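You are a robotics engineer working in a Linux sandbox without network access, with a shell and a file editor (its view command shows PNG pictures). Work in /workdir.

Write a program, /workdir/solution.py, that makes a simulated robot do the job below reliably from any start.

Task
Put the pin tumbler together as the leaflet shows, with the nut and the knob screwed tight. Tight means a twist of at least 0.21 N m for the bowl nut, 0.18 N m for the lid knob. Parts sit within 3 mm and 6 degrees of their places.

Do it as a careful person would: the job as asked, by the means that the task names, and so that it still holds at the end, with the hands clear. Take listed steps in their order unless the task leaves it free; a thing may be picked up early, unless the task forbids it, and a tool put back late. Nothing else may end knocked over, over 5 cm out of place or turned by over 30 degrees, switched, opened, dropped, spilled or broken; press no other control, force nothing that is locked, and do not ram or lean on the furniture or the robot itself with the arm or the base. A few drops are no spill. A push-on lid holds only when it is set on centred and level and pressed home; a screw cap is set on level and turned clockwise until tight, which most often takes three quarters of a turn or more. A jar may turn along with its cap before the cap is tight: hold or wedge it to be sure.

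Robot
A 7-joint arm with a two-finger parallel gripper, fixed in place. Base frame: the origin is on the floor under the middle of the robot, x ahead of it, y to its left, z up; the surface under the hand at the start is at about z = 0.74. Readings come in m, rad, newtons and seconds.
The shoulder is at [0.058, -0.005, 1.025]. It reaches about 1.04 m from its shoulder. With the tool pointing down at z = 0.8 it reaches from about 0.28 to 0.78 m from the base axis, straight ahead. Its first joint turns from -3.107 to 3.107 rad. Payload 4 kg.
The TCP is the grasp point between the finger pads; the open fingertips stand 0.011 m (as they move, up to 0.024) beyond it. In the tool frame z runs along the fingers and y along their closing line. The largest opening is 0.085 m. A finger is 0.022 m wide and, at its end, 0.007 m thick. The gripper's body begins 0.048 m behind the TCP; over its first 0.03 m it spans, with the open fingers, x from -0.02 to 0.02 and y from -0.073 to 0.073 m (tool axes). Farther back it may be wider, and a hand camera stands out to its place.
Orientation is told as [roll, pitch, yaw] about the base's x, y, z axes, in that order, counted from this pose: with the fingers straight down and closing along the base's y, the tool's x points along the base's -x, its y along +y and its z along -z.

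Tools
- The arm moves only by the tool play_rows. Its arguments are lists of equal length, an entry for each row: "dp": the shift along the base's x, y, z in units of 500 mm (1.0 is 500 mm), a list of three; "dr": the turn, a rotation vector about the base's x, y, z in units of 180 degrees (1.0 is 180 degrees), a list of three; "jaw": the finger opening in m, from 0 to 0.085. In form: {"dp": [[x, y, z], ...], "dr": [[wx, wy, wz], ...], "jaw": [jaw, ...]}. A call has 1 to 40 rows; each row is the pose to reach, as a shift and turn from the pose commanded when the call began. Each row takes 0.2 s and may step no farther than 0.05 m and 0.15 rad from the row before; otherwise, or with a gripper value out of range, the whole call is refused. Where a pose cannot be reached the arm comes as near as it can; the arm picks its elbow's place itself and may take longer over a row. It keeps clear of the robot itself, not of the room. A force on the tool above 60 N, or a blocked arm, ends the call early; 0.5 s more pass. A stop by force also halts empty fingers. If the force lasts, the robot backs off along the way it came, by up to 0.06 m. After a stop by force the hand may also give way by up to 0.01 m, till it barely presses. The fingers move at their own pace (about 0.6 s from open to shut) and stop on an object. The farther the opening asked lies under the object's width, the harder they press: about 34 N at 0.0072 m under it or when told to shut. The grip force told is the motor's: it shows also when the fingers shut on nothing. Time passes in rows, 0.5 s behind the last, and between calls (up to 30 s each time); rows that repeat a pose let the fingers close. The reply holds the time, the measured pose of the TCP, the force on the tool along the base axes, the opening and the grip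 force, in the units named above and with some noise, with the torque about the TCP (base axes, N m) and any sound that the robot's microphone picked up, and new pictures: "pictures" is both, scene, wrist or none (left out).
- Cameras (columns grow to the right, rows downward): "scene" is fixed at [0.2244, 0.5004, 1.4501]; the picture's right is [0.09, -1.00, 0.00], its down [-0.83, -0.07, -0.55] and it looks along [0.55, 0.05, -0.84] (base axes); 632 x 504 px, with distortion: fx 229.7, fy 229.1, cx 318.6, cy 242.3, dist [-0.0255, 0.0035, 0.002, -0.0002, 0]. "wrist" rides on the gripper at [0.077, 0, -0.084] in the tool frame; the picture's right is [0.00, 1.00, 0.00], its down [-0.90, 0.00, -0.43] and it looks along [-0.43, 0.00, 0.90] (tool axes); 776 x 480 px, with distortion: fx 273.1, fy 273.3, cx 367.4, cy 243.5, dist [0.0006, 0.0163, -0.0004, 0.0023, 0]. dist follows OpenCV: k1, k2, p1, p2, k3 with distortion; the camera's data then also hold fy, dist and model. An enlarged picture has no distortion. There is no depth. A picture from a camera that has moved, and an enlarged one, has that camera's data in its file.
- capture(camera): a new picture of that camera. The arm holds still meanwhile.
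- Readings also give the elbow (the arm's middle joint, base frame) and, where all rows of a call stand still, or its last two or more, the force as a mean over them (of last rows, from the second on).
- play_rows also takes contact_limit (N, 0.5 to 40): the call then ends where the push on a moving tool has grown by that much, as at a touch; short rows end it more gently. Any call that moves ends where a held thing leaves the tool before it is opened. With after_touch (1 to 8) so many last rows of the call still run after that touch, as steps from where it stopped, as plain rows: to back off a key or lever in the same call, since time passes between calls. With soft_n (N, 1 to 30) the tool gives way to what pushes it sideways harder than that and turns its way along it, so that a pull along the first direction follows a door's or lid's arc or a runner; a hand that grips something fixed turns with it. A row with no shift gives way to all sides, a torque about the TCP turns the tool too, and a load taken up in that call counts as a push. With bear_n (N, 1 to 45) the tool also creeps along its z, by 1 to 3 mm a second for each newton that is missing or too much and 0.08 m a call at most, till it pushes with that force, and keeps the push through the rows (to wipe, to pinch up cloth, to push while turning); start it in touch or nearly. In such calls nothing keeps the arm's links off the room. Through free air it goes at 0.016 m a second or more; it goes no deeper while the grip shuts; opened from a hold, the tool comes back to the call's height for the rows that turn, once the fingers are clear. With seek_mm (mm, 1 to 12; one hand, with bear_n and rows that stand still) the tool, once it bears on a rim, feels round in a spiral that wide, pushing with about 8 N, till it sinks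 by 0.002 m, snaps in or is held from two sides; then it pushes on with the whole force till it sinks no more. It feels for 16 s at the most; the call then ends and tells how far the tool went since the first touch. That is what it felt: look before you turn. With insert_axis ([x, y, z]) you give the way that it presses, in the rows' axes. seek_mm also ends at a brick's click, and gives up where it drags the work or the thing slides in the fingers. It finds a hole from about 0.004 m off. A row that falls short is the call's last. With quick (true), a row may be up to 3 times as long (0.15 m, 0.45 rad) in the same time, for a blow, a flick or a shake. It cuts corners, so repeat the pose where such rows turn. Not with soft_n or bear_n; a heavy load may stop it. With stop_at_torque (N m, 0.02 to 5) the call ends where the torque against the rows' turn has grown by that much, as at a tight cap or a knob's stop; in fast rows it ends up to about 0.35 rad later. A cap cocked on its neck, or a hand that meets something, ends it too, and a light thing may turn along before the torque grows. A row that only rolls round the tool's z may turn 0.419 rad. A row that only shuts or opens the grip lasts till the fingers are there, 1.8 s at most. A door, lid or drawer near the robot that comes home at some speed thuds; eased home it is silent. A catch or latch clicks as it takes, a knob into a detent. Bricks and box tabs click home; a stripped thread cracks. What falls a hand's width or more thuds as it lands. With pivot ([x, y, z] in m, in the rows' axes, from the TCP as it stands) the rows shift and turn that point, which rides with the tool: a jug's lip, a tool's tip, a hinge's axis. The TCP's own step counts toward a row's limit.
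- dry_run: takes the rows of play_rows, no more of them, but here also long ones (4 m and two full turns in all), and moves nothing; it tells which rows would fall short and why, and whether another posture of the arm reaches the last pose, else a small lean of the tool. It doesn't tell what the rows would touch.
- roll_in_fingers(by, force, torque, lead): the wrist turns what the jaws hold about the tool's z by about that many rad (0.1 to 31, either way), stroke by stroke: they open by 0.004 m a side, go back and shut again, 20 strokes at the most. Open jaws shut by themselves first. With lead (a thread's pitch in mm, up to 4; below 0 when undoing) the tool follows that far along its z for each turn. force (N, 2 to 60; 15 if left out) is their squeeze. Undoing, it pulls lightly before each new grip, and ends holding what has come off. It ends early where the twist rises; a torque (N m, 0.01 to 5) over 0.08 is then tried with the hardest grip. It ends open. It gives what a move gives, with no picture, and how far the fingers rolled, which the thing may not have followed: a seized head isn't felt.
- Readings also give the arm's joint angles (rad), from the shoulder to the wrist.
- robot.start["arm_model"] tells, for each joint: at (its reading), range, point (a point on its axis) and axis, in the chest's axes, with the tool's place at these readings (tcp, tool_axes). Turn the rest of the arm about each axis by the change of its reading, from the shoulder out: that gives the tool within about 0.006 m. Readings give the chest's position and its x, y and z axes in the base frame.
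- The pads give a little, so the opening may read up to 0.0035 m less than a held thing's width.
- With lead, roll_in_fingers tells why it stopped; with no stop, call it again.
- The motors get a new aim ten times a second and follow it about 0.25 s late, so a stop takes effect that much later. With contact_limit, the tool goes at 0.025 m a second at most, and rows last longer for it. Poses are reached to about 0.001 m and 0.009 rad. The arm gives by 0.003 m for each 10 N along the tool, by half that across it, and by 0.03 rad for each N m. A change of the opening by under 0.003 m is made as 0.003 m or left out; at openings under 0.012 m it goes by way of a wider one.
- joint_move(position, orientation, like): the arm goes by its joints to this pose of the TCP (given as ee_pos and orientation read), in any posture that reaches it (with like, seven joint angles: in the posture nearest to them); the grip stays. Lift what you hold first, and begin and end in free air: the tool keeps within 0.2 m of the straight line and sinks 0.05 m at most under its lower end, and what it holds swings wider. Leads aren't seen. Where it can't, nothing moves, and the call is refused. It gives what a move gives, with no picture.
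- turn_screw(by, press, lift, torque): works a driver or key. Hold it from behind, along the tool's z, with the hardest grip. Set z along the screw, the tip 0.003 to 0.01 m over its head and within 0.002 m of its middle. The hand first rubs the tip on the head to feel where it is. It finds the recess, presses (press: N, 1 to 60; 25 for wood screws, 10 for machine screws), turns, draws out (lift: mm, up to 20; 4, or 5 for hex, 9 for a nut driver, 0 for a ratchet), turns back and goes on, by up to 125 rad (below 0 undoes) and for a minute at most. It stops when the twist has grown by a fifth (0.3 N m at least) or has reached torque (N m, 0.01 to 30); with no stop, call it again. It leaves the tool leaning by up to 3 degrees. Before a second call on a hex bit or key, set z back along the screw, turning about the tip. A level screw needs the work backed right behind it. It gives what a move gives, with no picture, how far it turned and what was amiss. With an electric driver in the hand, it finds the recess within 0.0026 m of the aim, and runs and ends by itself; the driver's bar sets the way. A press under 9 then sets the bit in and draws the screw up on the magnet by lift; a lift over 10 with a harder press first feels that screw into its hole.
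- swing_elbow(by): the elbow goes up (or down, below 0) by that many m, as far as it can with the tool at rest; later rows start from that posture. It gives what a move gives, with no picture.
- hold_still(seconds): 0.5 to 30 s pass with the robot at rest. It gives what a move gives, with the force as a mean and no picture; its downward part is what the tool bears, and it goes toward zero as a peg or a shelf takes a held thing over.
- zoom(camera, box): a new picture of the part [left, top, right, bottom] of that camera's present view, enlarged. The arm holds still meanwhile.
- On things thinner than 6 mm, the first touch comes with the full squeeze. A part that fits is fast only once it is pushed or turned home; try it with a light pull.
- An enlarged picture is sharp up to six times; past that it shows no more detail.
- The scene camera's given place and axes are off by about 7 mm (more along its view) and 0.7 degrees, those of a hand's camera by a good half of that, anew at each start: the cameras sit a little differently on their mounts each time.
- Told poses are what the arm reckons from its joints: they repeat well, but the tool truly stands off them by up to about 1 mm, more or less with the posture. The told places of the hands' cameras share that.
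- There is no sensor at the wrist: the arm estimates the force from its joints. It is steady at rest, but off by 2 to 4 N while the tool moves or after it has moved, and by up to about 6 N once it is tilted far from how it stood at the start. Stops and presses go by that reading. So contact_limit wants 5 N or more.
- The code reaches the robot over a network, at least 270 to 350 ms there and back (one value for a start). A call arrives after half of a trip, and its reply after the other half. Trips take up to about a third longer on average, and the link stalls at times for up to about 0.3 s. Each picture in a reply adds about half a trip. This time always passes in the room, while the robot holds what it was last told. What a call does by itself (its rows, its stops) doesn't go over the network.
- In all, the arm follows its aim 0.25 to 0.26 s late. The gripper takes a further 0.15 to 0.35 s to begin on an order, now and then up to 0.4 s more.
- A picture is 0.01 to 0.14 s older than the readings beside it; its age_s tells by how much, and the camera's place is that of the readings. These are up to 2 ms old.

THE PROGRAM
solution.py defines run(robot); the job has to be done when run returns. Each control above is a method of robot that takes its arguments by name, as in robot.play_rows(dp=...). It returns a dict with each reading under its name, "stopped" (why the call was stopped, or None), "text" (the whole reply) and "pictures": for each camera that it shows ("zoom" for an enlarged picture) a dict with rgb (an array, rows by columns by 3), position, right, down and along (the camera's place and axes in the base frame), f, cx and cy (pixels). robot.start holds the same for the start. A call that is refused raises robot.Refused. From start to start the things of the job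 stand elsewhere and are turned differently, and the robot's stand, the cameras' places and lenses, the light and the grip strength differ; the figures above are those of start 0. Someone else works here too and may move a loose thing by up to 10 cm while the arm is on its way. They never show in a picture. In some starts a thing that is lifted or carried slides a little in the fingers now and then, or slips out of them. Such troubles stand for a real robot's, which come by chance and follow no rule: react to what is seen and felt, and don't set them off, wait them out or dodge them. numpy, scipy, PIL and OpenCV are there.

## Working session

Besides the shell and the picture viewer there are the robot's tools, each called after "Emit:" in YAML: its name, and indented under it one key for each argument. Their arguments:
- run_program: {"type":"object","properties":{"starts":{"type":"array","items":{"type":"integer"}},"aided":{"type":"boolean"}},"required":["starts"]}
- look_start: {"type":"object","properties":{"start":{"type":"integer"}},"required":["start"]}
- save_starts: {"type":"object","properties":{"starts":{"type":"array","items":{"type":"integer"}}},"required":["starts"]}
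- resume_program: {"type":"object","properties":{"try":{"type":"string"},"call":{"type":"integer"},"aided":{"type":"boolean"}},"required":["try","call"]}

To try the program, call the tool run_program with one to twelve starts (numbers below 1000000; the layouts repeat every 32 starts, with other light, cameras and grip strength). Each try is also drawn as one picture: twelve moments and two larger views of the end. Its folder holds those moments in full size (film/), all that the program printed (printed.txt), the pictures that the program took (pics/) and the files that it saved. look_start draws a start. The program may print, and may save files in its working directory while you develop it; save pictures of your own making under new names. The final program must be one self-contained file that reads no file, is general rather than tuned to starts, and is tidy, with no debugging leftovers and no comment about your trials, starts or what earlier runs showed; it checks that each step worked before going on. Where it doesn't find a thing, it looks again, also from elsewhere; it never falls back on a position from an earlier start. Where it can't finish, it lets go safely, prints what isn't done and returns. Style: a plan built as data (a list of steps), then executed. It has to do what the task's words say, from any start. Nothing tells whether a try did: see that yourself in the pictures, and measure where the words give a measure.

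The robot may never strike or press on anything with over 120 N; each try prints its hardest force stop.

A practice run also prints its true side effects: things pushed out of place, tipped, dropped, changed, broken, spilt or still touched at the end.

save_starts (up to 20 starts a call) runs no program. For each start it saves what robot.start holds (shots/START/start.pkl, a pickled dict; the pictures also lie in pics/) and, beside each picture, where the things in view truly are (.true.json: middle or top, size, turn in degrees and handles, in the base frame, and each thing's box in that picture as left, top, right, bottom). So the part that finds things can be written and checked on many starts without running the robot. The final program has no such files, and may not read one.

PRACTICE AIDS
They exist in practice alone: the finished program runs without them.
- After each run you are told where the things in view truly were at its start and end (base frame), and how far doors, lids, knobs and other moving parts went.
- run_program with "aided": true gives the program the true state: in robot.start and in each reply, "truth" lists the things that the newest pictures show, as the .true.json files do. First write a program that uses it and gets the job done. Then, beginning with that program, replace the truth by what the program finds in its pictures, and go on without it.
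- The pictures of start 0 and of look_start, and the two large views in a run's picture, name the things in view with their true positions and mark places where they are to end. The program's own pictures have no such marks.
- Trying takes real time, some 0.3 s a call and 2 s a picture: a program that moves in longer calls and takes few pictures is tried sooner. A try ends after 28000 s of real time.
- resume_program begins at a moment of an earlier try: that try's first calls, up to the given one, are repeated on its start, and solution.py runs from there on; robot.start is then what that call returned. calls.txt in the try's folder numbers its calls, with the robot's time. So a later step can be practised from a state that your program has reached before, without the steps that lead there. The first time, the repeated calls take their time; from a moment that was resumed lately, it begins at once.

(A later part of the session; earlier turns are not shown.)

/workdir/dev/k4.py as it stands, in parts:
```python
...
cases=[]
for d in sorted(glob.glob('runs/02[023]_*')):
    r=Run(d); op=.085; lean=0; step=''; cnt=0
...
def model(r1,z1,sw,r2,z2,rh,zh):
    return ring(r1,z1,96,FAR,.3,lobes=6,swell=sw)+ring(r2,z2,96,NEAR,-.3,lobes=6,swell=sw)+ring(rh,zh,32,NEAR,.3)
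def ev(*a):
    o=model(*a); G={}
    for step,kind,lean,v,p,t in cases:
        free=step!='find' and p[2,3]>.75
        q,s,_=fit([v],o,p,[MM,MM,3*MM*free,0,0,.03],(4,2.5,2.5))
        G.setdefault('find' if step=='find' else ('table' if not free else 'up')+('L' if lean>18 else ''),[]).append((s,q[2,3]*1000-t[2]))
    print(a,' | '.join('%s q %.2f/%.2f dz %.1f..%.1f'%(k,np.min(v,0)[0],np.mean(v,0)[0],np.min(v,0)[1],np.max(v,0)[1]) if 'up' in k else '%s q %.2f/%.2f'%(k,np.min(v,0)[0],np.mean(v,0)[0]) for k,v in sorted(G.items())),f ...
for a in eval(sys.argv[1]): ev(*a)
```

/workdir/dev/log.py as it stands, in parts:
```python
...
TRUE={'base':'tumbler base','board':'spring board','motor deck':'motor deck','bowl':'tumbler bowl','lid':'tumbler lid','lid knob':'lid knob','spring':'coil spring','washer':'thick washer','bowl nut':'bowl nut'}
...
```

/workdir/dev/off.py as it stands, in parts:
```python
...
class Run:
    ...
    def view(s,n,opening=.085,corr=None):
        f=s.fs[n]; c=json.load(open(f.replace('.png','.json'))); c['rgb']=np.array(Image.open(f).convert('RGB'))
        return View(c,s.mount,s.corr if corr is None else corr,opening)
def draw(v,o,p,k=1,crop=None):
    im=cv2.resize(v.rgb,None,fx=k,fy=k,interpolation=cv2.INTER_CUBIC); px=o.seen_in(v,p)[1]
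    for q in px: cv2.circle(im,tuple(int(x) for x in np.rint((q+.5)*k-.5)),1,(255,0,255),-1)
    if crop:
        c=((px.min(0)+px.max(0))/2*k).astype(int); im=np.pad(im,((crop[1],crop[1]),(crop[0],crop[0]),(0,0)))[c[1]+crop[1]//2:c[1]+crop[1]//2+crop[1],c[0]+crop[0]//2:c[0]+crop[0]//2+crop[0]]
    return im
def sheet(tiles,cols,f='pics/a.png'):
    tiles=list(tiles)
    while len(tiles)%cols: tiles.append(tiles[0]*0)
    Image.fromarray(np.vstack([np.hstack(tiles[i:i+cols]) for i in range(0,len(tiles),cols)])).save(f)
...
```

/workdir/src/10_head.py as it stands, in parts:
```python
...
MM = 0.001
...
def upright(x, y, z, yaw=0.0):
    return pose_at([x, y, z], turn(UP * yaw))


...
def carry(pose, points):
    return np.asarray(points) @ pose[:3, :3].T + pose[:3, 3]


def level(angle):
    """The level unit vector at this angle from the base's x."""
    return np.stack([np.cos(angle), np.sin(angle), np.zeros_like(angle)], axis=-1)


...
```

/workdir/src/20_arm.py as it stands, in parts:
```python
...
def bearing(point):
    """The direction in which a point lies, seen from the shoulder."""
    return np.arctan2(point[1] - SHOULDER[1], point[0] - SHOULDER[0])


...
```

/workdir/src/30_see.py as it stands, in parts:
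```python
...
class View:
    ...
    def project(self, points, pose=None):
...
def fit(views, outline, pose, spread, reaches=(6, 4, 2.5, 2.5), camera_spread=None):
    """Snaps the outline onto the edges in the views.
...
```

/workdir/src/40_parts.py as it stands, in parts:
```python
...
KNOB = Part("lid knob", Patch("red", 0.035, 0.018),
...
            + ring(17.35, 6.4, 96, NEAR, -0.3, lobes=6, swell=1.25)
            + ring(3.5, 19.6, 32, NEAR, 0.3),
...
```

```bash
cd /workdir && python3 - <<'E'
import re,glob,numpy as np
A={}
for f in sorted(glob.glob('runs/02[234]*/log.txt')):
    s=open(f).read()
    if 'STEP tighten lid' not in s: continue
    g=lambda t,name:np.array([[float(x) for x in m.split()] for m in re.findall(r'measure #\d+ %s q [\d.]+ \[([^\]]*)\]'%name,t)])
    deck=g(s[:s.index('STEP put bowl')],'motor deck')[-1]
    base=np.array([float(x) for x in re.search(r'calibrated q [\d.]+ \[([^\]]*)\]',s).group(1).split()])
    b=np.arctan2(base[1],base[0]-60); R=np.array([[np.cos(b),np.sin(b)],[-np.sin(b),np.cos(b)]])
    for name in('motor deck','bowl','washer','bowl nut','lid','lid knob'):
        kh=np.array([[float(x) for x in m.split()] for m in re.findall(r'held #\d+ %s q [\d.]+ \[([^\]]*)\]'%name,s)])[-1]
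        A.setdefault(name,[]).append([R@(kh[:2]-x[:2]) for x in (base,deck,(base+deck)/2)])
    # true deck - true base
for k,v in A.items():
  for n,a in zip('base deck mean'.split(),np.array(v).transpose(1,0,2)): print(k,'-',n,'mean %.2f %.2f sd %.2f %.2f max %.2f'%(*a.mean(0),*a.std(0),np.linalg.norm(a,axis=1).max()))
E
```

```text
motor deck - base mean 0.42 0.07 sd 0.34 0.29 max 1.12
motor deck - deck mean 0.04 0.03 sd 0.23 0.25 max 0.67
motor deck - mean mean 0.23 0.05 sd 0.25 0.20 max 0.85
bowl - base mean 0.50 0.08 sd 0.37 0.47 max 1.36
bowl - deck mean 0.12 0.04 sd 0.30 0.33 max 0.73
bowl - mean mean 0.31 0.06 sd 0.29 0.37 max 1.01
washer - base mean 0.58 -0.07 sd 0.51 0.48 max 1.57
washer - deck mean 0.20 -0.12 sd 0.41 0.35 max 1.17
washer - mean mean 0.39 -0.10 sd 0.44 0.38 max 1.17
bowl nut - base mean 0.45 -0.01 sd 0.31 0.35 max 1.08
bowl nut - deck mean 0.07 -0.05 sd 0.30 0.28 max 1.02
bowl nut - mean mean 0.26 -0.03 sd 0.26 0.26 max 0.97
lid - base mean 0.69 -0.07 sd 0.36 0.45 max 1.28
lid - deck mean 0.31 -0.11 sd 0.31 0.24 max 0.91
lid - mean mean 0.50 -0.09 sd 0.30 0.31 max 1.01
lid knob - base mean -0.29 -0.11 sd 0.52 0.27 max 1.56
lid knob - deck mean -0.67 -0.15 sd 0.62 0.45 max 1.97
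lid knob - mean mean -0.48 -0.13 sd 0.55 0.32 max 1.74
```

```bash
cd /workdir && python3 - <<'E'
import re,glob,numpy as np
A={}
for f in sorted(glob.glob('runs/02[234]*/log.txt')):
    lean=0
    for l in open(f):
        m=re.search(r'lean (\d+)',l)
        if m: lean=int(m.group(1))
        m=re.search(r' (measure|held) #(\d+) (.*?) q ([\d.]+) \[([^\]]*)\].*TRUE \[([^\]]*)\] foot (\d+) yaw ([-\d]+) tilt (\d+)',l)
        if not m: continue
        kind,n,name,q,xyz,txy,foot,yaw,tilt=m.groups()
        p=np.array([*map(float,xyz.split())]); e=p-[*map(float,txy.split()),float(foot)]
        if int(tilt)>0 or float(foot)<785 or abs(e).max()>5: continue
        b=np.arctan2(p[1],p[0]-60); R=np.array([[np.cos(b),np.sin(b),0],[-np.sin(b),np.cos(b),0],[0,0,1]])
        A.setdefault((name,kind,lean>12),[]).append(R@e)
for k,v in sorted(A.items()): print(k,len(v),'mean',np.mean(v,0).round(2),'sd',np.std(v,0).round(2))
E
```

```text
('bowl', 'held', False) 64 mean [-0.02 -0.13  0.54] sd [0.48 0.67 0.52]
('bowl', 'held', True) 12 mean [0.16 0.14 0.59] sd [0.73 0.66 0.65]
('bowl', 'measure', False) 99 mean [-0.08  0.    0.05] sd [0.49 0.64 0.13]
('bowl', 'measure', True) 9 mean [0.18 0.21 0.09] sd [0.47 0.52 0.29]
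('bowl nut', 'held', False) 100 mean [-0.1  -0.14  0.02] sd [0.43 0.63 0.33]
('bowl nut', 'measure', False) 181 mean [ 0.27 -0.06  0.38] sd [0.66 0.6  0.63]
('lid', 'held', False) 92 mean [-0.17 -0.05  0.29] sd [0.45 0.63 0.51]
('lid', 'held', True) 12 mean [-0.05 -0.03  0.32] sd [0.4  0.32 0.45]
('lid', 'measure', False) 55 mean [-0.19 -0.01 -0.02] sd [0.46 0.47 0.11]
('lid', 'measure', True) 20 mean [-0.13 -0.14  0.01] sd [0.61 0.71 0.06]
('lid knob', 'held', False) 38 mean [-0.89 -0.17 -0.58] sd [0.36 0.53 0.39]
('lid knob', 'held', True) 35 mean [ 0.29 -1.01  1.85] sd [0.66 0.79 1.43]
('lid knob', 'measure', False) 141 mean [-0.69 -0.04 -0.23] sd [0.5  0.57 0.33]
('lid knob', 'measure', True) 10 mean [-0.3  -0.27  0.  ] sd [0.48 0.85 0.  ]
('motor deck', 'held', False) 75 mean [-0.12 -0.06  0.32] sd [0.5  0.67 0.41]
('motor deck', 'measure', False) 35 mean [-0.08 -0.09  0.09] sd [0.45 0.61 0.12]
('motor deck', 'measure', True) 2 mean [-0.09 -1.14  0.  ] sd [0.07 0.07 0.  ]
('spring', 'held', False) 408 mean [-0.5  -0.07 -0.08] sd [0.59 0.65 0.43]
('spring', 'held', True) 2 mean [ 0.15 -0.3  -1.1 ] sd [0.27 0.14 0.2 ]
('spring', 'measure', False) 139 mean [-0.26 -0.11  0.  ] sd [0.48 0.61 0.  ]
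('spring', 'measure', True) 1 mean [0.26 0.18 0.  ] sd [0. 0. 0.]
('washer', 'held', False) 29 mean [ 0.16 -0.05  0.2 ] sd [0.62 0.55 0.46]
('washer', 'measure', False) 35 mean [-0.14 -0.21  0.  ] sd [0.47 0.61 0.  ]
```

```bash
cd /workdir && cat > dev/k3.py <<'E'
exec(open('dev/off.py').read())
T=[]
for d,n,p,op in (('024_start107',94,upright(.5086,.3391,.9351,np.radians(23)),.036),('023_start101',90,upright(.5089,.411,.9357,np.radians(46)),.036)):
    v=Run('runs/'+d).view(n,op); s=np.ptp(v.project(carry(p,KNOB.outline.points)),axis=0).max(); print(v.rgb.shape,s)
    T.append(draw(v,KNOB.outline,p,k=560/s,crop=(700,760)))
sheet(T,2)
E
python3 dev/k3.py
```

```text
(481, 776, 3) 167.9273244413519
(481, 776, 3) 166.80637525909864
```

View /workdir/pics/a.png

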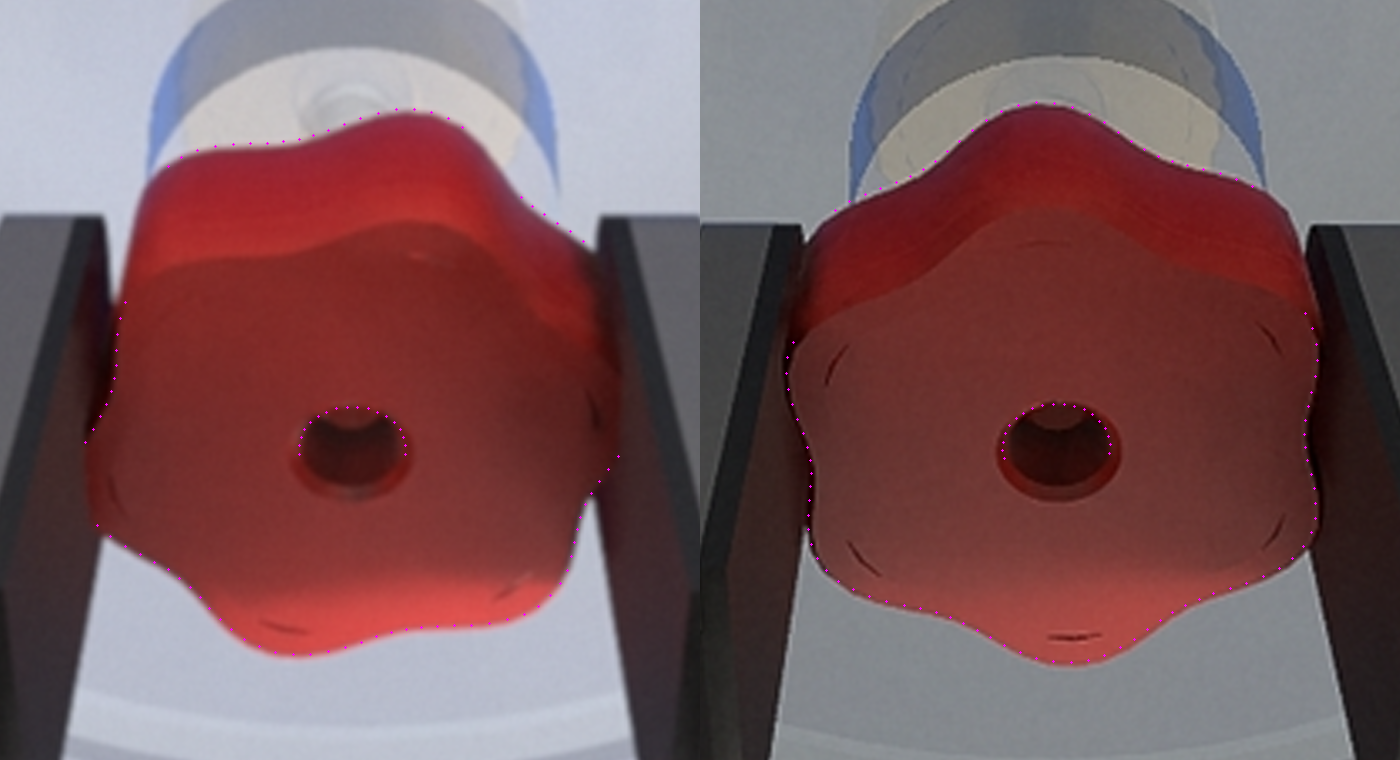

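```bash
cd /workdir && python3 - <<'E'
s=open('dev/k4.py').read()
s=s.replace("runs/02[023]_*","runs/02[234]_*")
s=s[:s.index('def ev')]+'''def ev(*a):
    o=model(*a); G={}
    for step,kind,lean,v,p,t in cases:
        free=step!='find' and p[2,3]>.75
        q,s,_=fit([v],o,p,[MM,MM,3*MM*free,0,0,.03],(4,2.5,2.5)); e=q[:3,3]*1000-t
        G.setdefault('find' if step=='find' else ('tab' if not free else 'up')+('L' if lean>12 else ''),[]).append((s,e@level(bearing(q[:3,3])),e[2]))
    print(a,' | '.join('%s q %.2f/%.2f a %.2f z %.2f'%(k,np.min(v,0)[0],*np.mean(v,0)) for k,v in sorted(G.items())),flush=True)
for a in eval(sys.argv[1]): ev(*a)
'''
open('dev/k4.py','w').write(s)
E
(python3 dev/k4.py "[(17.4,19.55,1.25,17.35,6.4,3.5,19.6),(17.3,19.9,1.25,17.35,6.4,3.5,19.9),(17.35,19.9,1.25,17.1,6.4,3.5,19.6),(17.35,19.9,1.25,17.35,7,3.5,19.6),(17.35,20.2,1.25,17.35,7,3.5,19.6)]" > /tmp/a.txt & python3 dev/k4.py "[(17.35,19.9,1.25,17.0,7,3.5,19.6),(17.35,19.6,1.25,17.0,7,3.5,19.6),(17.35,19.9,1.25,17.0,6.4,4,20),(17.35,19.9,1.25,17.35,7.5,3.4,19.9),(17.3,20.3,1.25,17.1,6.8,3.4,19.9)]" > /tmp/b.txt; wait); cat /tmp/a.txt /tmp/b.txt
```

```text
203
(17.4, 19.55, 1.25, 17.35, 6.4, 3.5, 19.6) find q 0.62/0.86 a -0.43 z 0.00 | tab q 0.83/0.90 a -0.52 z 0.00 | tabL q 0.77/0.85 a -0.60 z 0.00 | up q 0.76/0.87 a -0.82 z -0.39 | upL q 0.75/0.83 a -0.32 z 0.33
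(17.3, 19.9, 1.25, 17.35, 6.4, 3.5, 19.9) find q 0.71/0.86 a -0.42 z 0.00 | tab q 0.82/0.89 a -0.40 z 0.00 | tabL q 0.76/0.82 a -0.50 z 0.00 | up q 0.54/0.83 a -0.85 z -0.57 | upL q 0.73/0.83 a -0.13 z 0.66
(17.35, 19.9, 1.25, 17.1, 6.4, 3.5, 19.6) find q 0.79/0.88 a -0.42 z 0.00 | tab q 0.85/0.92 a -0.33 z 0.00 | tabL q 0.77/0.85 a -0.51 z 0.00 | up q 0.48/0.91 a -0.63 z -0.44 | upL q 0.70/0.84 a -0.24 z 0.29
(17.35, 19.9, 1.25, 17.35, 7, 3.5, 19.6) find q 0.79/0.88 a -0.42 z 0.00 | tab q 0.85/0.92 a -0.32 z 0.00 | tabL q 0.77/0.85 a -0.51 z 0.00 | up q 0.46/0.90 a -0.56 z -0.38 | upL q 0.70/0.84 a -0.24 z 0.29
(17.35, 20.2, 1.25, 17.35, 7, 3.5, 19.6) find q 0.77/0.88 a -0.44 z 0.00 | tab q 0.82/0.91 a -0.20 z 0.00 | tabL q 0.77/0.86 a -0.44 z 0.00 | up q 0.54/0.91 a -0.79 z -0.88 | upL q 0.68/0.85 a -0.26 z -0.03
203
(17.35, 19.9, 1.25, 17.0, 7, 3.5, 19.6) find q 0.79/0.88 a -0.42 z 0.00 | tab q 0.68/0.81 a -0.31 z 0.00 | tabL q 0.77/0.85 a -0.51 z 0.00 | up q 0.41/0.88 a -0.13 z 0.09 | upL q 0.70/0.84 a -0.24 z 0.29
(17.35, 19.6, 1.25, 17.0, 7, 3.5, 19.6) find q 0.77/0.88 a -0.42 z 0.00 | tab q 0.68/0.78 a -0.50 z 0.00 | tabL q 0.77/0.84 a -0.58 z 0.00 | up q 0.31/0.86 a 0.16 z 0.65 | upL q 0.73/0.83 a -0.22 z 0.61
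(17.35, 19.9, 1.25, 17.0, 6.4, 4, 20) find q 0.70/0.94 a -0.37 z 0.00 | tab q 0.70/0.85 a -0.35 z 0.00 | tabL q 0.76/0.84 a -0.52 z 0.00 | up q 0.54/0.89 a -0.54 z -0.33 | upL q 0.67/0.80 a -0.27 z 0.27
(17.35, 19.9, 1.25, 17.35, 7.5, 3.4, 19.9) find q 0.80/0.92 a -0.39 z 0.00 | tab q 0.75/0.89 a -0.23 z 0.00 | tabL q 0.74/0.87 a -0.49 z 0.00 | up q 0.38/0.89 a -0.17 z 0.03 | upL q 0.75/0.86 a -0.23 z 0.30
(17.3, 20.3, 1.25, 17.1, 6.8, 3.4, 19.9) find q 0.77/0.92 a -0.38 z 0.00 | tab q 0.85/0.95 a -0.09 z 0.00 | tabL q 0.77/0.90 a -0.38 z 0.00 | up q 0.41/0.92 a -0.55 z -0.65 | upL q 0.72/0.87 a -0.15 z 0.21
```

```bash
cd /workdir && wc -l src/*.py && cat src/40_parts.py
```

```text
  110 src/10_head.py
  163 src/20_arm.py
  251 src/30_see.py
   70 src/35_spot.py
  235 src/40_parts.py
  150 src/50_grip.py
  536 src/60_job.py
 1515 total
# ---------------------------------------------------------------- the parts

NEAR, FAR = 1, -1
GOOD_FIT = 0.6
PEGS = 59.4 * MM * level(np.arange(4) * np.pi / 2)
SPRING_POSTS = [np.array([along, 0, 8]) * MM for along in (-125, -85, -45, -5)]
WASHER_POST = np.array([40, 0, 14]) * MM
NUT_POST = np.array([105, 0, 8]) * MM


@dataclass(eq=False)
class Part:
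    """What is known of a kind of part.

    `solids` are tubes (inner radius, outer radius, top; mm) that the hand keeps clear of.
    The jaws close on `width`, `off_axis` from the middle, with their tips `tips` over the
    underside. A part that is not round repeats itself after a turn of `period`. It counts as
    seen where the share `least_fit` of its outline lies on edges.
    """
    name: str
    patch: Patch
    outline: Outline
    solids: list
    period: float = 0.0
    width: float = 0.0
    tips: float = 0.0
    off_axis: float = 0.0
    weight: float = 0.0
    least_fit: float = GOOD_FIT

    @property
    def radius(self):
        return max(outer for _, outer, _ in self.solids) * MM

    @property
    def height(self):
        return max(top for _, _, top in self.solids) * MM

    @property
    def overlap(self):
        """How far the fingers reach down along it, and so how far it can slide in them."""
        return self.height - self.tips

    @property
    def jaw(self):
        return max(self.width + 0.016, 0.028)

    @property
    def large(self):
        return self.radius > 0.05

    def fills(self, opening):
        """Whether the shut jaws stand as they do on this part."""
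        return max(self.width - 6 * MM, 0.3 * MM) < opening < self.width + 5 * MM


BASE_RIM = ring(80, 47.2, 96, FAR, -0.128)
BASE = Part("base", Patch("plain", 0.16, 0.048),
            BASE_RIM + ring(76.8, 51.8, 48) + repeated(ring(3, 63, 20), PEGS),
            solids=[(0, 86, 52), (54, 65, 63)], period=np.pi / 2, least_fit=0.75)
SPRING = Part("spring", Patch("plain", 0.019, 0.038),
              ring(9.25, 37.7, 64, FAR, 0.3) + ring(5.55, 37.7, 48, NEAR, 0.3)
              + ring(9.3, 0.3, 48, NEAR, -0.35),
              solids=[(0, 9.5, 38)], width=0.019, tips=0.009)
COILS = coils(36, 9.5)
DECK = Part("motor deck", Patch("plain", 0.15, 0.032),
            ring(75, 32.2, 96) + repeated(ring(4.9, 32.2, 12), PEGS),
            solids=[(0, 75, 33), (0, 7, 151)], period=np.pi / 2, width=0.005, tips=0.113,
            weight=5.5)
BOWL = Part("bowl", Patch("blue", 0.17, 0.084),
            ring(85, 84, 72) + ring(81.4, 84, 72) + ring(15, 62, 32) + ring(7.3, 62, 24),
            solids=[(81, 85, 84), (0, 15, 62)], width=0.004, tips=0.054, off_axis=0.0832,
            weight=3.5)
WASHER = Part("washer", Patch("plain", 0.032, 0.005),
              ring(15.85, 4.85, 64, FAR, 0.3) + ring(15.85, 0.3, 64, NEAR, -0.3)
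              + ring(5.6, 4.85, 32, NEAR, 0.3),
              solids=[(0, 16, 5)], width=0.032, tips=-0.003)
NUT = Part("bowl nut", Patch("plain", 0.032, 0.011),
           ring(15.75, 10.5, 64, FAR, 0.3) + ring(15.75, 1, 64, NEAR, -0.3)
           + ring(5.5, 10.5, 32, NEAR, 0.3),
           solids=[(0, 16, 11)], width=0.0315, tips=0.002)
LID = Part("lid", Patch("plain", 0.174, 0.009),
           ring(87, 9.3, 96) + ring(16, 22, 32) + ring(3.75, 22, 16),
           solids=[(0, 87, 9.5), (0, 17, 22)], width=0.033, tips=0.0115, weight=1.0)
KNOB = Part("lid knob", Patch("red", 0.035, 0.018),
            ring(17.4, 19.55, 96, FAR, 0.3, lobes=6, swell=1.25)
            + ring(17.35, 6.4, 96, NEAR, -0.3, lobes=6, swell=1.25)
            + ring(3.5, 19.6, 32, NEAR, 0.3),
            solids=[(0, 18.5, 20)], period=np.pi / 3, width=0.036, tips=0.006, least_fit=0.5)
BOARD = Part("board", Patch("plain", 0.06, 0.008, length=0.3),
             frame(300, 60, 8) + repeated(ring(15.8, 5, 16), [WASHER_POST])
             + repeated(ring(15.5, 10, 24), [NUT_POST]),
             solids=[(0, 30, 8), (0, 4, 22)], period=2 * np.pi)


# ---------------------------------------------------------------- the hand camera

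GLINT = 60
SEARCH_SPAN = 0.12


def best_spin(views, part, pose):
    yaws = np.linspace(-part.period / 2, part.period / 2, 80, endpoint=False)
    return best_of(views, part.outline, [spun(pose, yaw) for yaw in yaws], np.zeros((1, 3)), MM)[0]


def snapped(views, part, guesses, spread):
    """The pose near one of the guesses at which the part's outline lies on edges, or None."""
    best, to_beat = None, part.least_fit
    for pose in guesses:
        if part.period:
            pose = best_spin(views, part, fit(views, part.outline, pose, [*spread, 0], (6, 4))[0])
        pose, quality, _ = fit(views, part.outline, pose, [*spread, 0.03 * bool(part.period)])
        if quality > to_beat:
            best, to_beat = pose, quality + 0.05
    return best


def sightings(views, part, point, floors, top):
    """Poses of such parts round the point: level on a floor, or leaning anywhere up to `top`."""
    step, sway = (5 * MM, 0.18) if part.large else (2.5 * MM, 0.45)
    middle = part.outline.points.mean(axis=0)
    poses = [pose_at(middle + [*point[:2], z], turn(swing)) @ pose_at(-middle)
             for z in np.arange(TABLE, top, 3 * step)
             for swing in level_grid(sway, 1.0) if np.linalg.norm(swing) <= 1.0]
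    shifts = level_grid(step, SEARCH_SPAN)
    for guess in best_of(views, part.outline[::3], poses, shifts, step, 8, part.radius):
        pose = snapped(views, part, [guess], [step, step, 3 * step, sway, sway])
        if pose is not None and tilt_of(pose) * part.radius < 2.5 * MM:
            height = next((z for z in floors if abs(z - pose[2, 3]) < 2.5 * MM), pose[2, 3])
            pose = snapped(views, part, [upright(*pose[:2, 3], height, yaw_of(pose))],
                           [MM, MM, 0, 0, 0])
        if pose is not None and pose[2, 3] > TABLE - 3 * MM:
            yield pose


def standing_springs(views, point, floor):
    """Poses of the springs that stand at this height round the point."""
    shifts = level_grid(2 * MM, SEARCH_SPAN)
    for guess in best_of(views, SPRING.outline[::2], [upright(*point[:2], floor)], shifts, 2 * MM,
                         count=8, spacing=SPRING.radius):
        pose = snapped(views, SPRING, [guess], [2 * MM, 2 * MM, 0, 0, 0])
        if pose is not None:
            yield pose


def toppled_springs(views, point, floors):
    """Poses of the springs that lie on their sides round the point, told by their stripes."""
    poses = [upright(*point[:2], z, yaw) for z in floors for yaw in np.arange(0, np.pi, 0.2)]
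    for guess in best_of(views, COILS[::2], poses, level_grid(2 * MM, SEARCH_SPAN), MM,
                         spacing=SPRING.width, faint=GLINT):
        shifts = grid(MM, guess[:3, 0] * 0.012, guess[:3, 1] * 0.005, UP * 0.005)
        turned = [spun(guess, yaw) for yaw in np.linspace(-0.3, 0.3, 11)]
        pose = best_of(views, COILS, turned, shifts, MM, faint=GLINT)[0]
        if edge_scores(views, COILS, [pose], np.zeros((1, 3)), MM, GLINT).max() > 0.107:
            yield pose @ nudge([-SPRING.height / 2, 0, SPRING.radius, 0, np.pi / 2, 0])


class Eye:
    """Takes pictures with the hand camera and measures parts in them."""

    def __init__(self, arm):
        self.arm = arm
        self.mounts = []
        self.correction = np.eye(4)
        self.doubt = 18 * MM
        self.wide = self.view_of(arm.robot.start["pictures"]["wrist"])

    def view_of(self, picture):
        self.mounts.append(np.linalg.inv(self.arm.pose) @ told_pose(picture))
        mounts = np.array(self.mounts)
        self.mount = pose_at(np.median(mounts[:, :3, 3], axis=0),
                             Rotation.from_matrix(mounts[:, :3, :3]).mean().as_matrix())
        return View(picture, self.mount, self.correction, self.arm.opening)

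    def look(self):
        return self.view_of(self.arm.robot.capture(camera="wrist")["pictures"]["wrist"])

    def zoom(self, part, pose, margin):
        """An enlarged picture of the part with a margin round it."""
        camera = self.arm.pose @ self.mount @ self.correction
        points = carry(pose, part.outline.points)
        pixels = self.wide.project(points, camera)
        scale = self.wide.focal / max((points.mean(axis=0) - camera[:3, 3]) @ camera[:3, 2], 0.05)
        middle = (pixels.min(axis=0) + pixels.max(axis=0)) / 2
        half = np.maximum(np.ptp(pixels, axis=0) / 2 + margin * scale, 0.055 * scale)
        low = np.clip(middle - half, 0, self.wide.size - 60)
        high = np.clip(middle + half, low + 60, self.wide.size)
        reply = self.arm.robot.zoom(camera="wrist", box=[int(edge) for edge in (*low, *high)])
        return self.view_of(reply["pictures"]["zoom"])

    def measure(self, part, guess, span, rise=0.0):
        """The pose of a part that stands within `span` of the guess, or None if none does.

        Its height may be off by `rise`.
        """
        view = self.zoom(part, guess, span + rise + 5 * MM)
        step = np.clip(span / 10, 0.5 * MM, 3 * MM)
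        yaws = np.linspace(-0.08, 0.08, 17) if part.patch.length else [0.0]
        shifts = grid(step, level(0.0) * span, level(np.pi / 2) * span, UP * rise)
        guesses = best_of([view], part.outline, [spun(guess, yaw) for yaw in yaws], shifts, step)
        pose = snapped([view], part, guesses, [span, span, rise, 0, 0])
        return None if pose is None or abs(pose[2, 3] - guess[2, 3]) > rise + 2 * MM else pose

    def measure_held(self, part, held):
        """The part's pose in the tool frame after a slide in the fingers, or None.

        A large part may have swung as well; on a small one a slight swing does not show.
        """
        slide = max(part.overlap, 0.015)
        view = self.zoom(part, self.arm.pose @ held, 0.015)
        swings, sideways, tilt, step = (0.6, 4 * MM, 0.05, MM) if part.large else (0, 0, 0, MM / 2)
        pads = pose_at([0, 0, fingertip(part.width) - 0.012])
        poses = [view.tool @ pads @ pose_at(np.zeros(3), turn(swing)) @ np.linalg.inv(pads) @ held
                 for swing in grid(0.02, [0, swings, 0])]
        shifts = grid(step, view.tool[:3, 0] * sideways, UP * slide)
        leeway = sideways + 0.3 * MM
        pose = snapped([view], part, best_of([view], part.outline, poses, shifts, step),
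                       [leeway, leeway, 3 * MM, tilt, tilt])
        return None if pose is None else np.linalg.inv(view.tool) @ pose

    def calibrate(self, views, base):
        """Fits the camera's place on its mount to views of the base; gives the base's pose."""
        leeway = [5 * MM] * 3 + [0.007] * 3
        base, _, rough = fit(views, BASE_RIM, base, [5 * MM, 5 * MM, 0, 0, 0, 0],
                             (40, 30, 20, 12, 6, 3), leeway)
        base, quality, fine = fit(views, BASE.outline, best_spin(views, BASE, base),
                                  [MM, MM, 0, 0, 0, 0.02], (3, 2.5, 2.5), leeway)
        if quality < GOOD_FIT:
            raise Trouble("the base does not show clearly")
        self.correction = self.correction @ rough @ fine
        self.doubt = 0.0
        return base
```

```bash
cd /workdir && cat dev/k4.py dev/ed.py dev/log.py dev/stat.py dev/anom.py
```

```text
exec(open('dev/off.py').read())
cases=[]
for d in sorted(glob.glob('runs/02[234]_*')):
    r=Run(d); op=.085; lean=0; step=''; cnt=0
    for l in r.log:
        m=re.search(r'lean (\d+).* op ([\d.-]+)',l)
        if m: lean=int(m.group(1)); op=float(m.group(2))/1000
        if 'STEP' in l: step=l.split('STEP ')[1].split()[0]
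        m=re.search(r' (measure|held) #(\d+) lid knob q ([\d.]+) \[([^\]]*)\] yaw ([-\d]+).*TRUE \[([^\]]*)\] foot (\d+) yaw ([-\d]+) tilt (\d+)',l)
        if not m: continue
        kind,n,q,xyz,yaw,txy,foot,tyaw,tilt=m.groups(); cnt+=1
        if cnt>11 or int(tilt)>1: continue
        p=upright(*(np.array([float(x) for x in xyz.split()])/1000),np.radians(float(yaw))); p[2,3]=float(foot)/1000
        if (cnt in (1,2,3,5,6,7,9)): cases.append((step,kind,lean,r.view(int(n),op),p,np.array([*map(float,txy.split()),float(foot)])))
print(len(cases))
def model(r1,z1,sw,r2,z2,rh,zh):
    return ring(r1,z1,96,FAR,.3,lobes=6,swell=sw)+ring(r2,z2,96,NEAR,-.3,lobes=6,swell=sw)+ring(rh,zh,32,NEAR,.3)
def ev(*a):
    o=model(*a); G={}
    for step,kind,lean,v,p,t in cases:
        free=step!='find' and p[2,3]>.75
        q,s,_=fit([v],o,p,[MM,MM,3*MM*free,0,0,.03],(4,2.5,2.5)); e=q[:3,3]*1000-t
        G.setdefault('find' if step=='find' else ('tab' if not free else 'up')+('L' if lean>12 else ''),[]).append((s,e@level(bearing(q[:3,3])),e[2]))
    print(a,' | '.join('%s q %.2f/%.2f a %.2f z %.2f'%(k,np.min(v,0)[0],*np.mean(v,0)) for k,v in sorted(G.items())),flush=True)
for a in eval(sys.argv[1]): ev(*a)
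def sub(f,a,b):
    s=open(f).read(); assert s.count(a)==1,(f,a,s.count(a)); open(f,'w').write(s.replace(a,b))
def between(f,a,b,new):
    s=open(f).read(); i=s.index(a); j=s.index(b,i) if b else len(s); open(f,'w').write(s[:i]+new+s[j:])


# ======================= dev logging
import time as _time, pickle
np.set_printoptions(precision=1,suppress=True,linewidth=220)
LOG=open('log.txt','w'); STATE={}
def say(*a):
    r=STATE['arm'].reply if 'arm' in STATE else {}
    print('%6.1f'%r.get('time_s',0),*a,file=LOG); LOG.flush()
def fmt(p):
    return 'None' if p is None else '%s yaw %.0f tilt %.1f'%(p[:3,3]*1000,np.degrees(yaw_of(p)),np.degrees(tilt_of(p)))
_note=Arm.note
def note(self,reply,aim=None):
    STATE['arm']=self
    if reply['time_s']>STATE.get('cap',1300): raise SystemError('time cap')
    before=getattr(self,'pose',None); r=_note(self,reply,aim)
    extra=[l for l in reply['text'].split('\n') if not any(l.startswith(k) for k in ('time_s','ee_pos','orientation','wrist_force','torque','opening','grip_force','joint','elbow','chest','mean force'))]
    miss='' if aim is None else 'miss %s %.1f'%(step_between(aim,self.pose)[0]*1000,np.degrees(np.linalg.norm(step_between(aim,self.pose)[1])))
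    say('   arm',(self.position*1000).round(1),'lean %.0f tw %.1f'%(np.degrees(np.pi-tilt_of(self.pose)),wrist_twist(self.pose)),'F',reply['wrist_force'],'Tz %.2f'%reply['torque'][2],'op %.1f'%(self.opening*1000),'q',np.array(reply['joint angles'])[[2,4,5,6]],miss,' | '.join(e[:110] for e in extra))
    return r
Arm.note=note
_fit=fit
def fit(views,*a,**k):
    r=_fit(views,*a,**k); STATE['q']=r[1]; STATE.setdefault('qs',[]).append(round(float(r[1]),2)) if len(a)<4 else 0; return r
_view_of=Eye.view_of
def view_of(self,picture):
    STATE['pics']=STATE.get('pics',-1)+1; return _view_of(self,picture)
Eye.view_of=view_of
_measure=Eye.measure
def measure(self,part,guess,*a,**k):
    STATE['qs']=[]; p=_measure(self,part,guess,*a,**k)
    say(' measure #%d'%STATE['pics'],part.name,'q %.2f'%max(STATE['qs']),fmt(p),'off',None if p is None else (p-guess)[:3,3]*1000,truth_of(part,guess)); return p
Eye.measure=measure
_mh=Eye.measure_held
def measure_held(self,part,held,*a,**k):
    STATE['qs']=[]; h=_mh(self,part,held,*a,**k)
    say(' held #%d'%STATE['pics'],part.name,'q %.2f'%max(STATE['qs']),None if h is None else '%s change(tool) %s %s'%(fmt(self.arm.pose@h),step_between(held,h)[0]*1000,np.degrees(step_between(held,h)[1])),truth_of(part,self.arm.pose@held)); return h
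Eye.measure_held=measure_held
_sr=Job.search_round
def search_round(self,thing,point):
    STATE['qs']=[]; say(' SEARCH #%d'%(STATE['pics']+2),thing.part.name,'at',point*1000)
    for p in _sr(self,thing,point):
        say(' SIGHT',thing.part.name,'q %.2f'%STATE['q'],fmt(p),'mid',carry(p,UP*thing.part.height/2)*1000,truth_of(thing.part,p)); yield p
_ct=choose_turnover
def choose_turnover(thing,spot,tubes):
    g,h,goal=_ct(thing,spot,tubes); say(' TURNOVER grip',fmt(g),'tw %.1f crowd %.2f strain %.1f'%(wrist_twist(g),crowding(g,thing.part.jaw,tubes),strain(g)),'goal',fmt(goal),'crowd %.2f strain %.1f'%(crowding(goal@np.linalg.inv(h),thing.part.jaw,tubes),strain(goal@np.linalg.inv(h)))); return g,h,goal
Job.search_round=search_round
_cal=Eye.calibrate
def calibrate(self,views,base):
    p=_cal(self,views,base); say(' calibrated q %.2f'%STATE['q'],fmt(p),self.correction[:3,3]*1000,np.degrees(turn_vector(self.correction[:3,:3]))); say('CORR',self.correction.round(6).tolist(),self.mount.round(6).tolist()); return p
Eye.calibrate=calibrate
_attempt=attempt
def attempt(job,step):
    STATE['job']=job; say('STEP',title(step)); return _attempt(job,step)
_T=Trouble.__init__
def _ti(self,*a): _T(self,*a); say('TROUBLE',*a)
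Trouble.__init__=_ti

TRUE={'base':'tumbler base','board':'spring board','motor deck':'motor deck','bowl':'tumbler bowl','lid':'tumbler lid','lid knob':'lid knob','spring':'coil spring','washer':'thick washer','bowl nut':'bowl nut'}
SEEN={}
def truth_of(part,p):
    c=[t for t in STATE.get('truth',[]) if t['name']==TRUE[part.name]]
    if not c: return ''
    t=min(c,key=lambda t:np.linalg.norm(np.array(t['centre'])-p[:3,3]))
    return 'TRUE %s foot %.0f yaw %.0f tilt %.0f'%((np.array(t['centre'][:2])*1000).round().astype(int),t['foot_top_z'][0]*1000,t['yaw'],t['tilt'])
def dropper(f):
    def g(**k):
        n=STATE.get('drop')
        if n is not None and STATE['job'].load is not None:
            if n<len(k['jaw']):
                w=STATE['job'].load.part.jaw; k['jaw']=k['jaw'][:n]+[w]*(len(k['jaw'])-n); STATE['drop']=None; STATE['arm'].jaw=w; say('DROP at row',n,'of',len(k['jaw']))
                if len(k['jaw'])>n+4:
                    for key in('dp','dr','jaw'): k[key]=k[key][:n+4]
                r=dict(f(**k)); r['stopped']=r['stopped'] or 'dropped'; return r
            STATE['drop']=n-len(k['jaw'])
        return f(**k)
    return g
class Spy:
    def __init__(s,r): s.r=r
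    def __getattr__(s,n):
        f=getattr(s.r,n)
        if n=='play_rows': return dropper(f)
        if n not in('zoom','capture'): return f
        def g(**k):
            r=f(**k); STATE['truth']=r.get('truth',[])
            for t in STATE['truth']:
                if t['name']=='coil spring': continue
                o=SEEN.get(t['name'])
                if o is not None and np.linalg.norm(np.array(o['centre'])-t['centre'])>.004 and t['foot_top_z'][0]<.76: say('MOVED',t['name'],o['centre'],o['yaw'],'->',t['centre'],t['yaw'],'tilt',t['tilt'])
                SEEN[t['name']]=t
            return r
        return g
_run0=run
def run(robot):
    _run0(Spy(robot)); say('END')
    if 'EXTRA' in globals(): EXTRA(robot,STATE['job'])

import re,glob,sys,collections,numpy as np
H=collections.defaultdict(list); F=collections.defaultdict(list); FN=collections.defaultdict(list); M=collections.defaultdict(list); C=[]
for f in sorted(sum((glob.glob('runs/%s_*/log.txt'%r) for r in sys.argv[1:]),[])):
    lean=0; step=''
    for l in open(f):
        m=re.search(r'lean (\d+)',l)
        if m: lean=int(m.group(1))
        if 'STEP' in l: step=l.split('STEP ')[1].strip()
        m=re.search(r'calibrated q ([\d.]+) .*tilt [\d.]+ \[([^\]]*)\] \[([^\]]*)\]',l)
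        if m: C.append([float(m.group(1)),*map(float,m.group(2).split()),*map(float,m.group(3).split())])
        m=re.search(r' (measure|held) #(\d+) (.*?) q ([\d.]+) (None|\[([^\]]*)\])(.*TRUE \[([^\]]*)\] foot (\d+) yaw ([-\d]+) tilt (\d+))?',l)
        if not m: continue
        kind,n,name,q,res,xyz,_,txy,foot,yaw,tilt=m.groups()
        tag='%s#%s'%(f[5:-8],n)
        if step.split()[0] in('find','calibrate'):
            (FN if res=='None' else F)[name].append((float(q),tag)); continue
        if res=='None': FN[kind+' '+name].append((float(q),tag)); continue
        if txy is None: continue
        e=np.array([*map(float,xyz.split())])-[*map(float,txy.split()),float(foot)]
        if int(tilt)<=1: (H if kind=='held' else M)[name].append((lean,float(q),*e,tag))
C=np.array(C); np.set_printoptions(precision=2,suppress=True,linewidth=200)
print('calib n',len(C),'min',C.min(0),'max',C.max(0),'sd',C.std(0))
for k,v in F.items(): print('find',k,len(v),sorted(v)[:3],'| rejected',len(FN[k]),sorted(FN[k])[-6:])
for T,name in((H,'held'),(M,'measure')):
  for k,v in T.items():
    a=np.array([x[:5] for x in v]); print(name,k,len(a),'q min %.2f p5 %.2f'%(a[:,1].min(),np.percentile(a[:,1],5)),'xy max %.1f'%np.hypot(a[:,2],a[:,3]).max(),'| None:',FN[name+' '+k][:6])
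    for lo,hi in((0,5),(5,15),(15,22),(22,60)):
        b=a[(a[:,0]>=lo)&(a[:,0]<hi)]
        if len(b) and name=='held': print('    lean',lo,hi,len(b),'dz mean %.1f min %.1f max %.1f'%(b[:,4].mean(),b[:,4].min(),b[:,4].max()))
import re,glob,sys,numpy as np
NOM={'spring':22,'motor':17,'bowl':17,'washer':22,'nut':22,'lid':22}
for f in sorted(sum((glob.glob('runs/%s_*/log.txt'%r) for r in sys.argv[1:]),[])):
    out=[]; step=''; n=0; L=open(f).read().split('\n'); fmax=(0,'')
    for a,b in zip(L,L[1:]+['']):
        if 'STEP' in a or a.endswith('END'):
            if step.startswith('put') and n>NOM[step.split()[1]]: out.append('%s:%d calls'%(step,n))
            step=a.split('STEP ')[-1]; n=0
        m=re.search(r' F \[([^\]]*)\]',a)
        if m:
            n+=1; F=np.linalg.norm(eval(m.group(1))); fmax=max(fmax,(F,step))
        if 'heard' in a: out.append(step+' heard '+a.split('heard: ')[1][:12])
        m=re.search(r' (measure|held) #(\d+) (.*?) q ([\d.]+) None',a)
        if m and not step.startswith(('find','calib')): out.append('%s #%s None q%s'%(m.group(3),m.group(2),m.group(4)))
        m=re.search(r' held #(\d+) (.*?) q .*change\(tool\) \[([^\]]*)\]',a)
        if m and abs(float(m.group(3).split()[2]))>4: out.append('%s slid %s'%(m.group(2),m.group(3).split()[2]))
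        m=re.search(r'MOVED (.*?) \[([^\]]*)\].*-> \[([^\]]*)\]',a)
        if m and np.linalg.norm(np.array(eval(m.group(2)))-eval(m.group(3)))>.012 and eval(m.group(2))[2]<.82: out.append('MOVED %s in %s'%(m.group(1),step))
    print(f[5:-8],'Fmax %.0f %s'%fmax,'|',' ; '.join(out))
```

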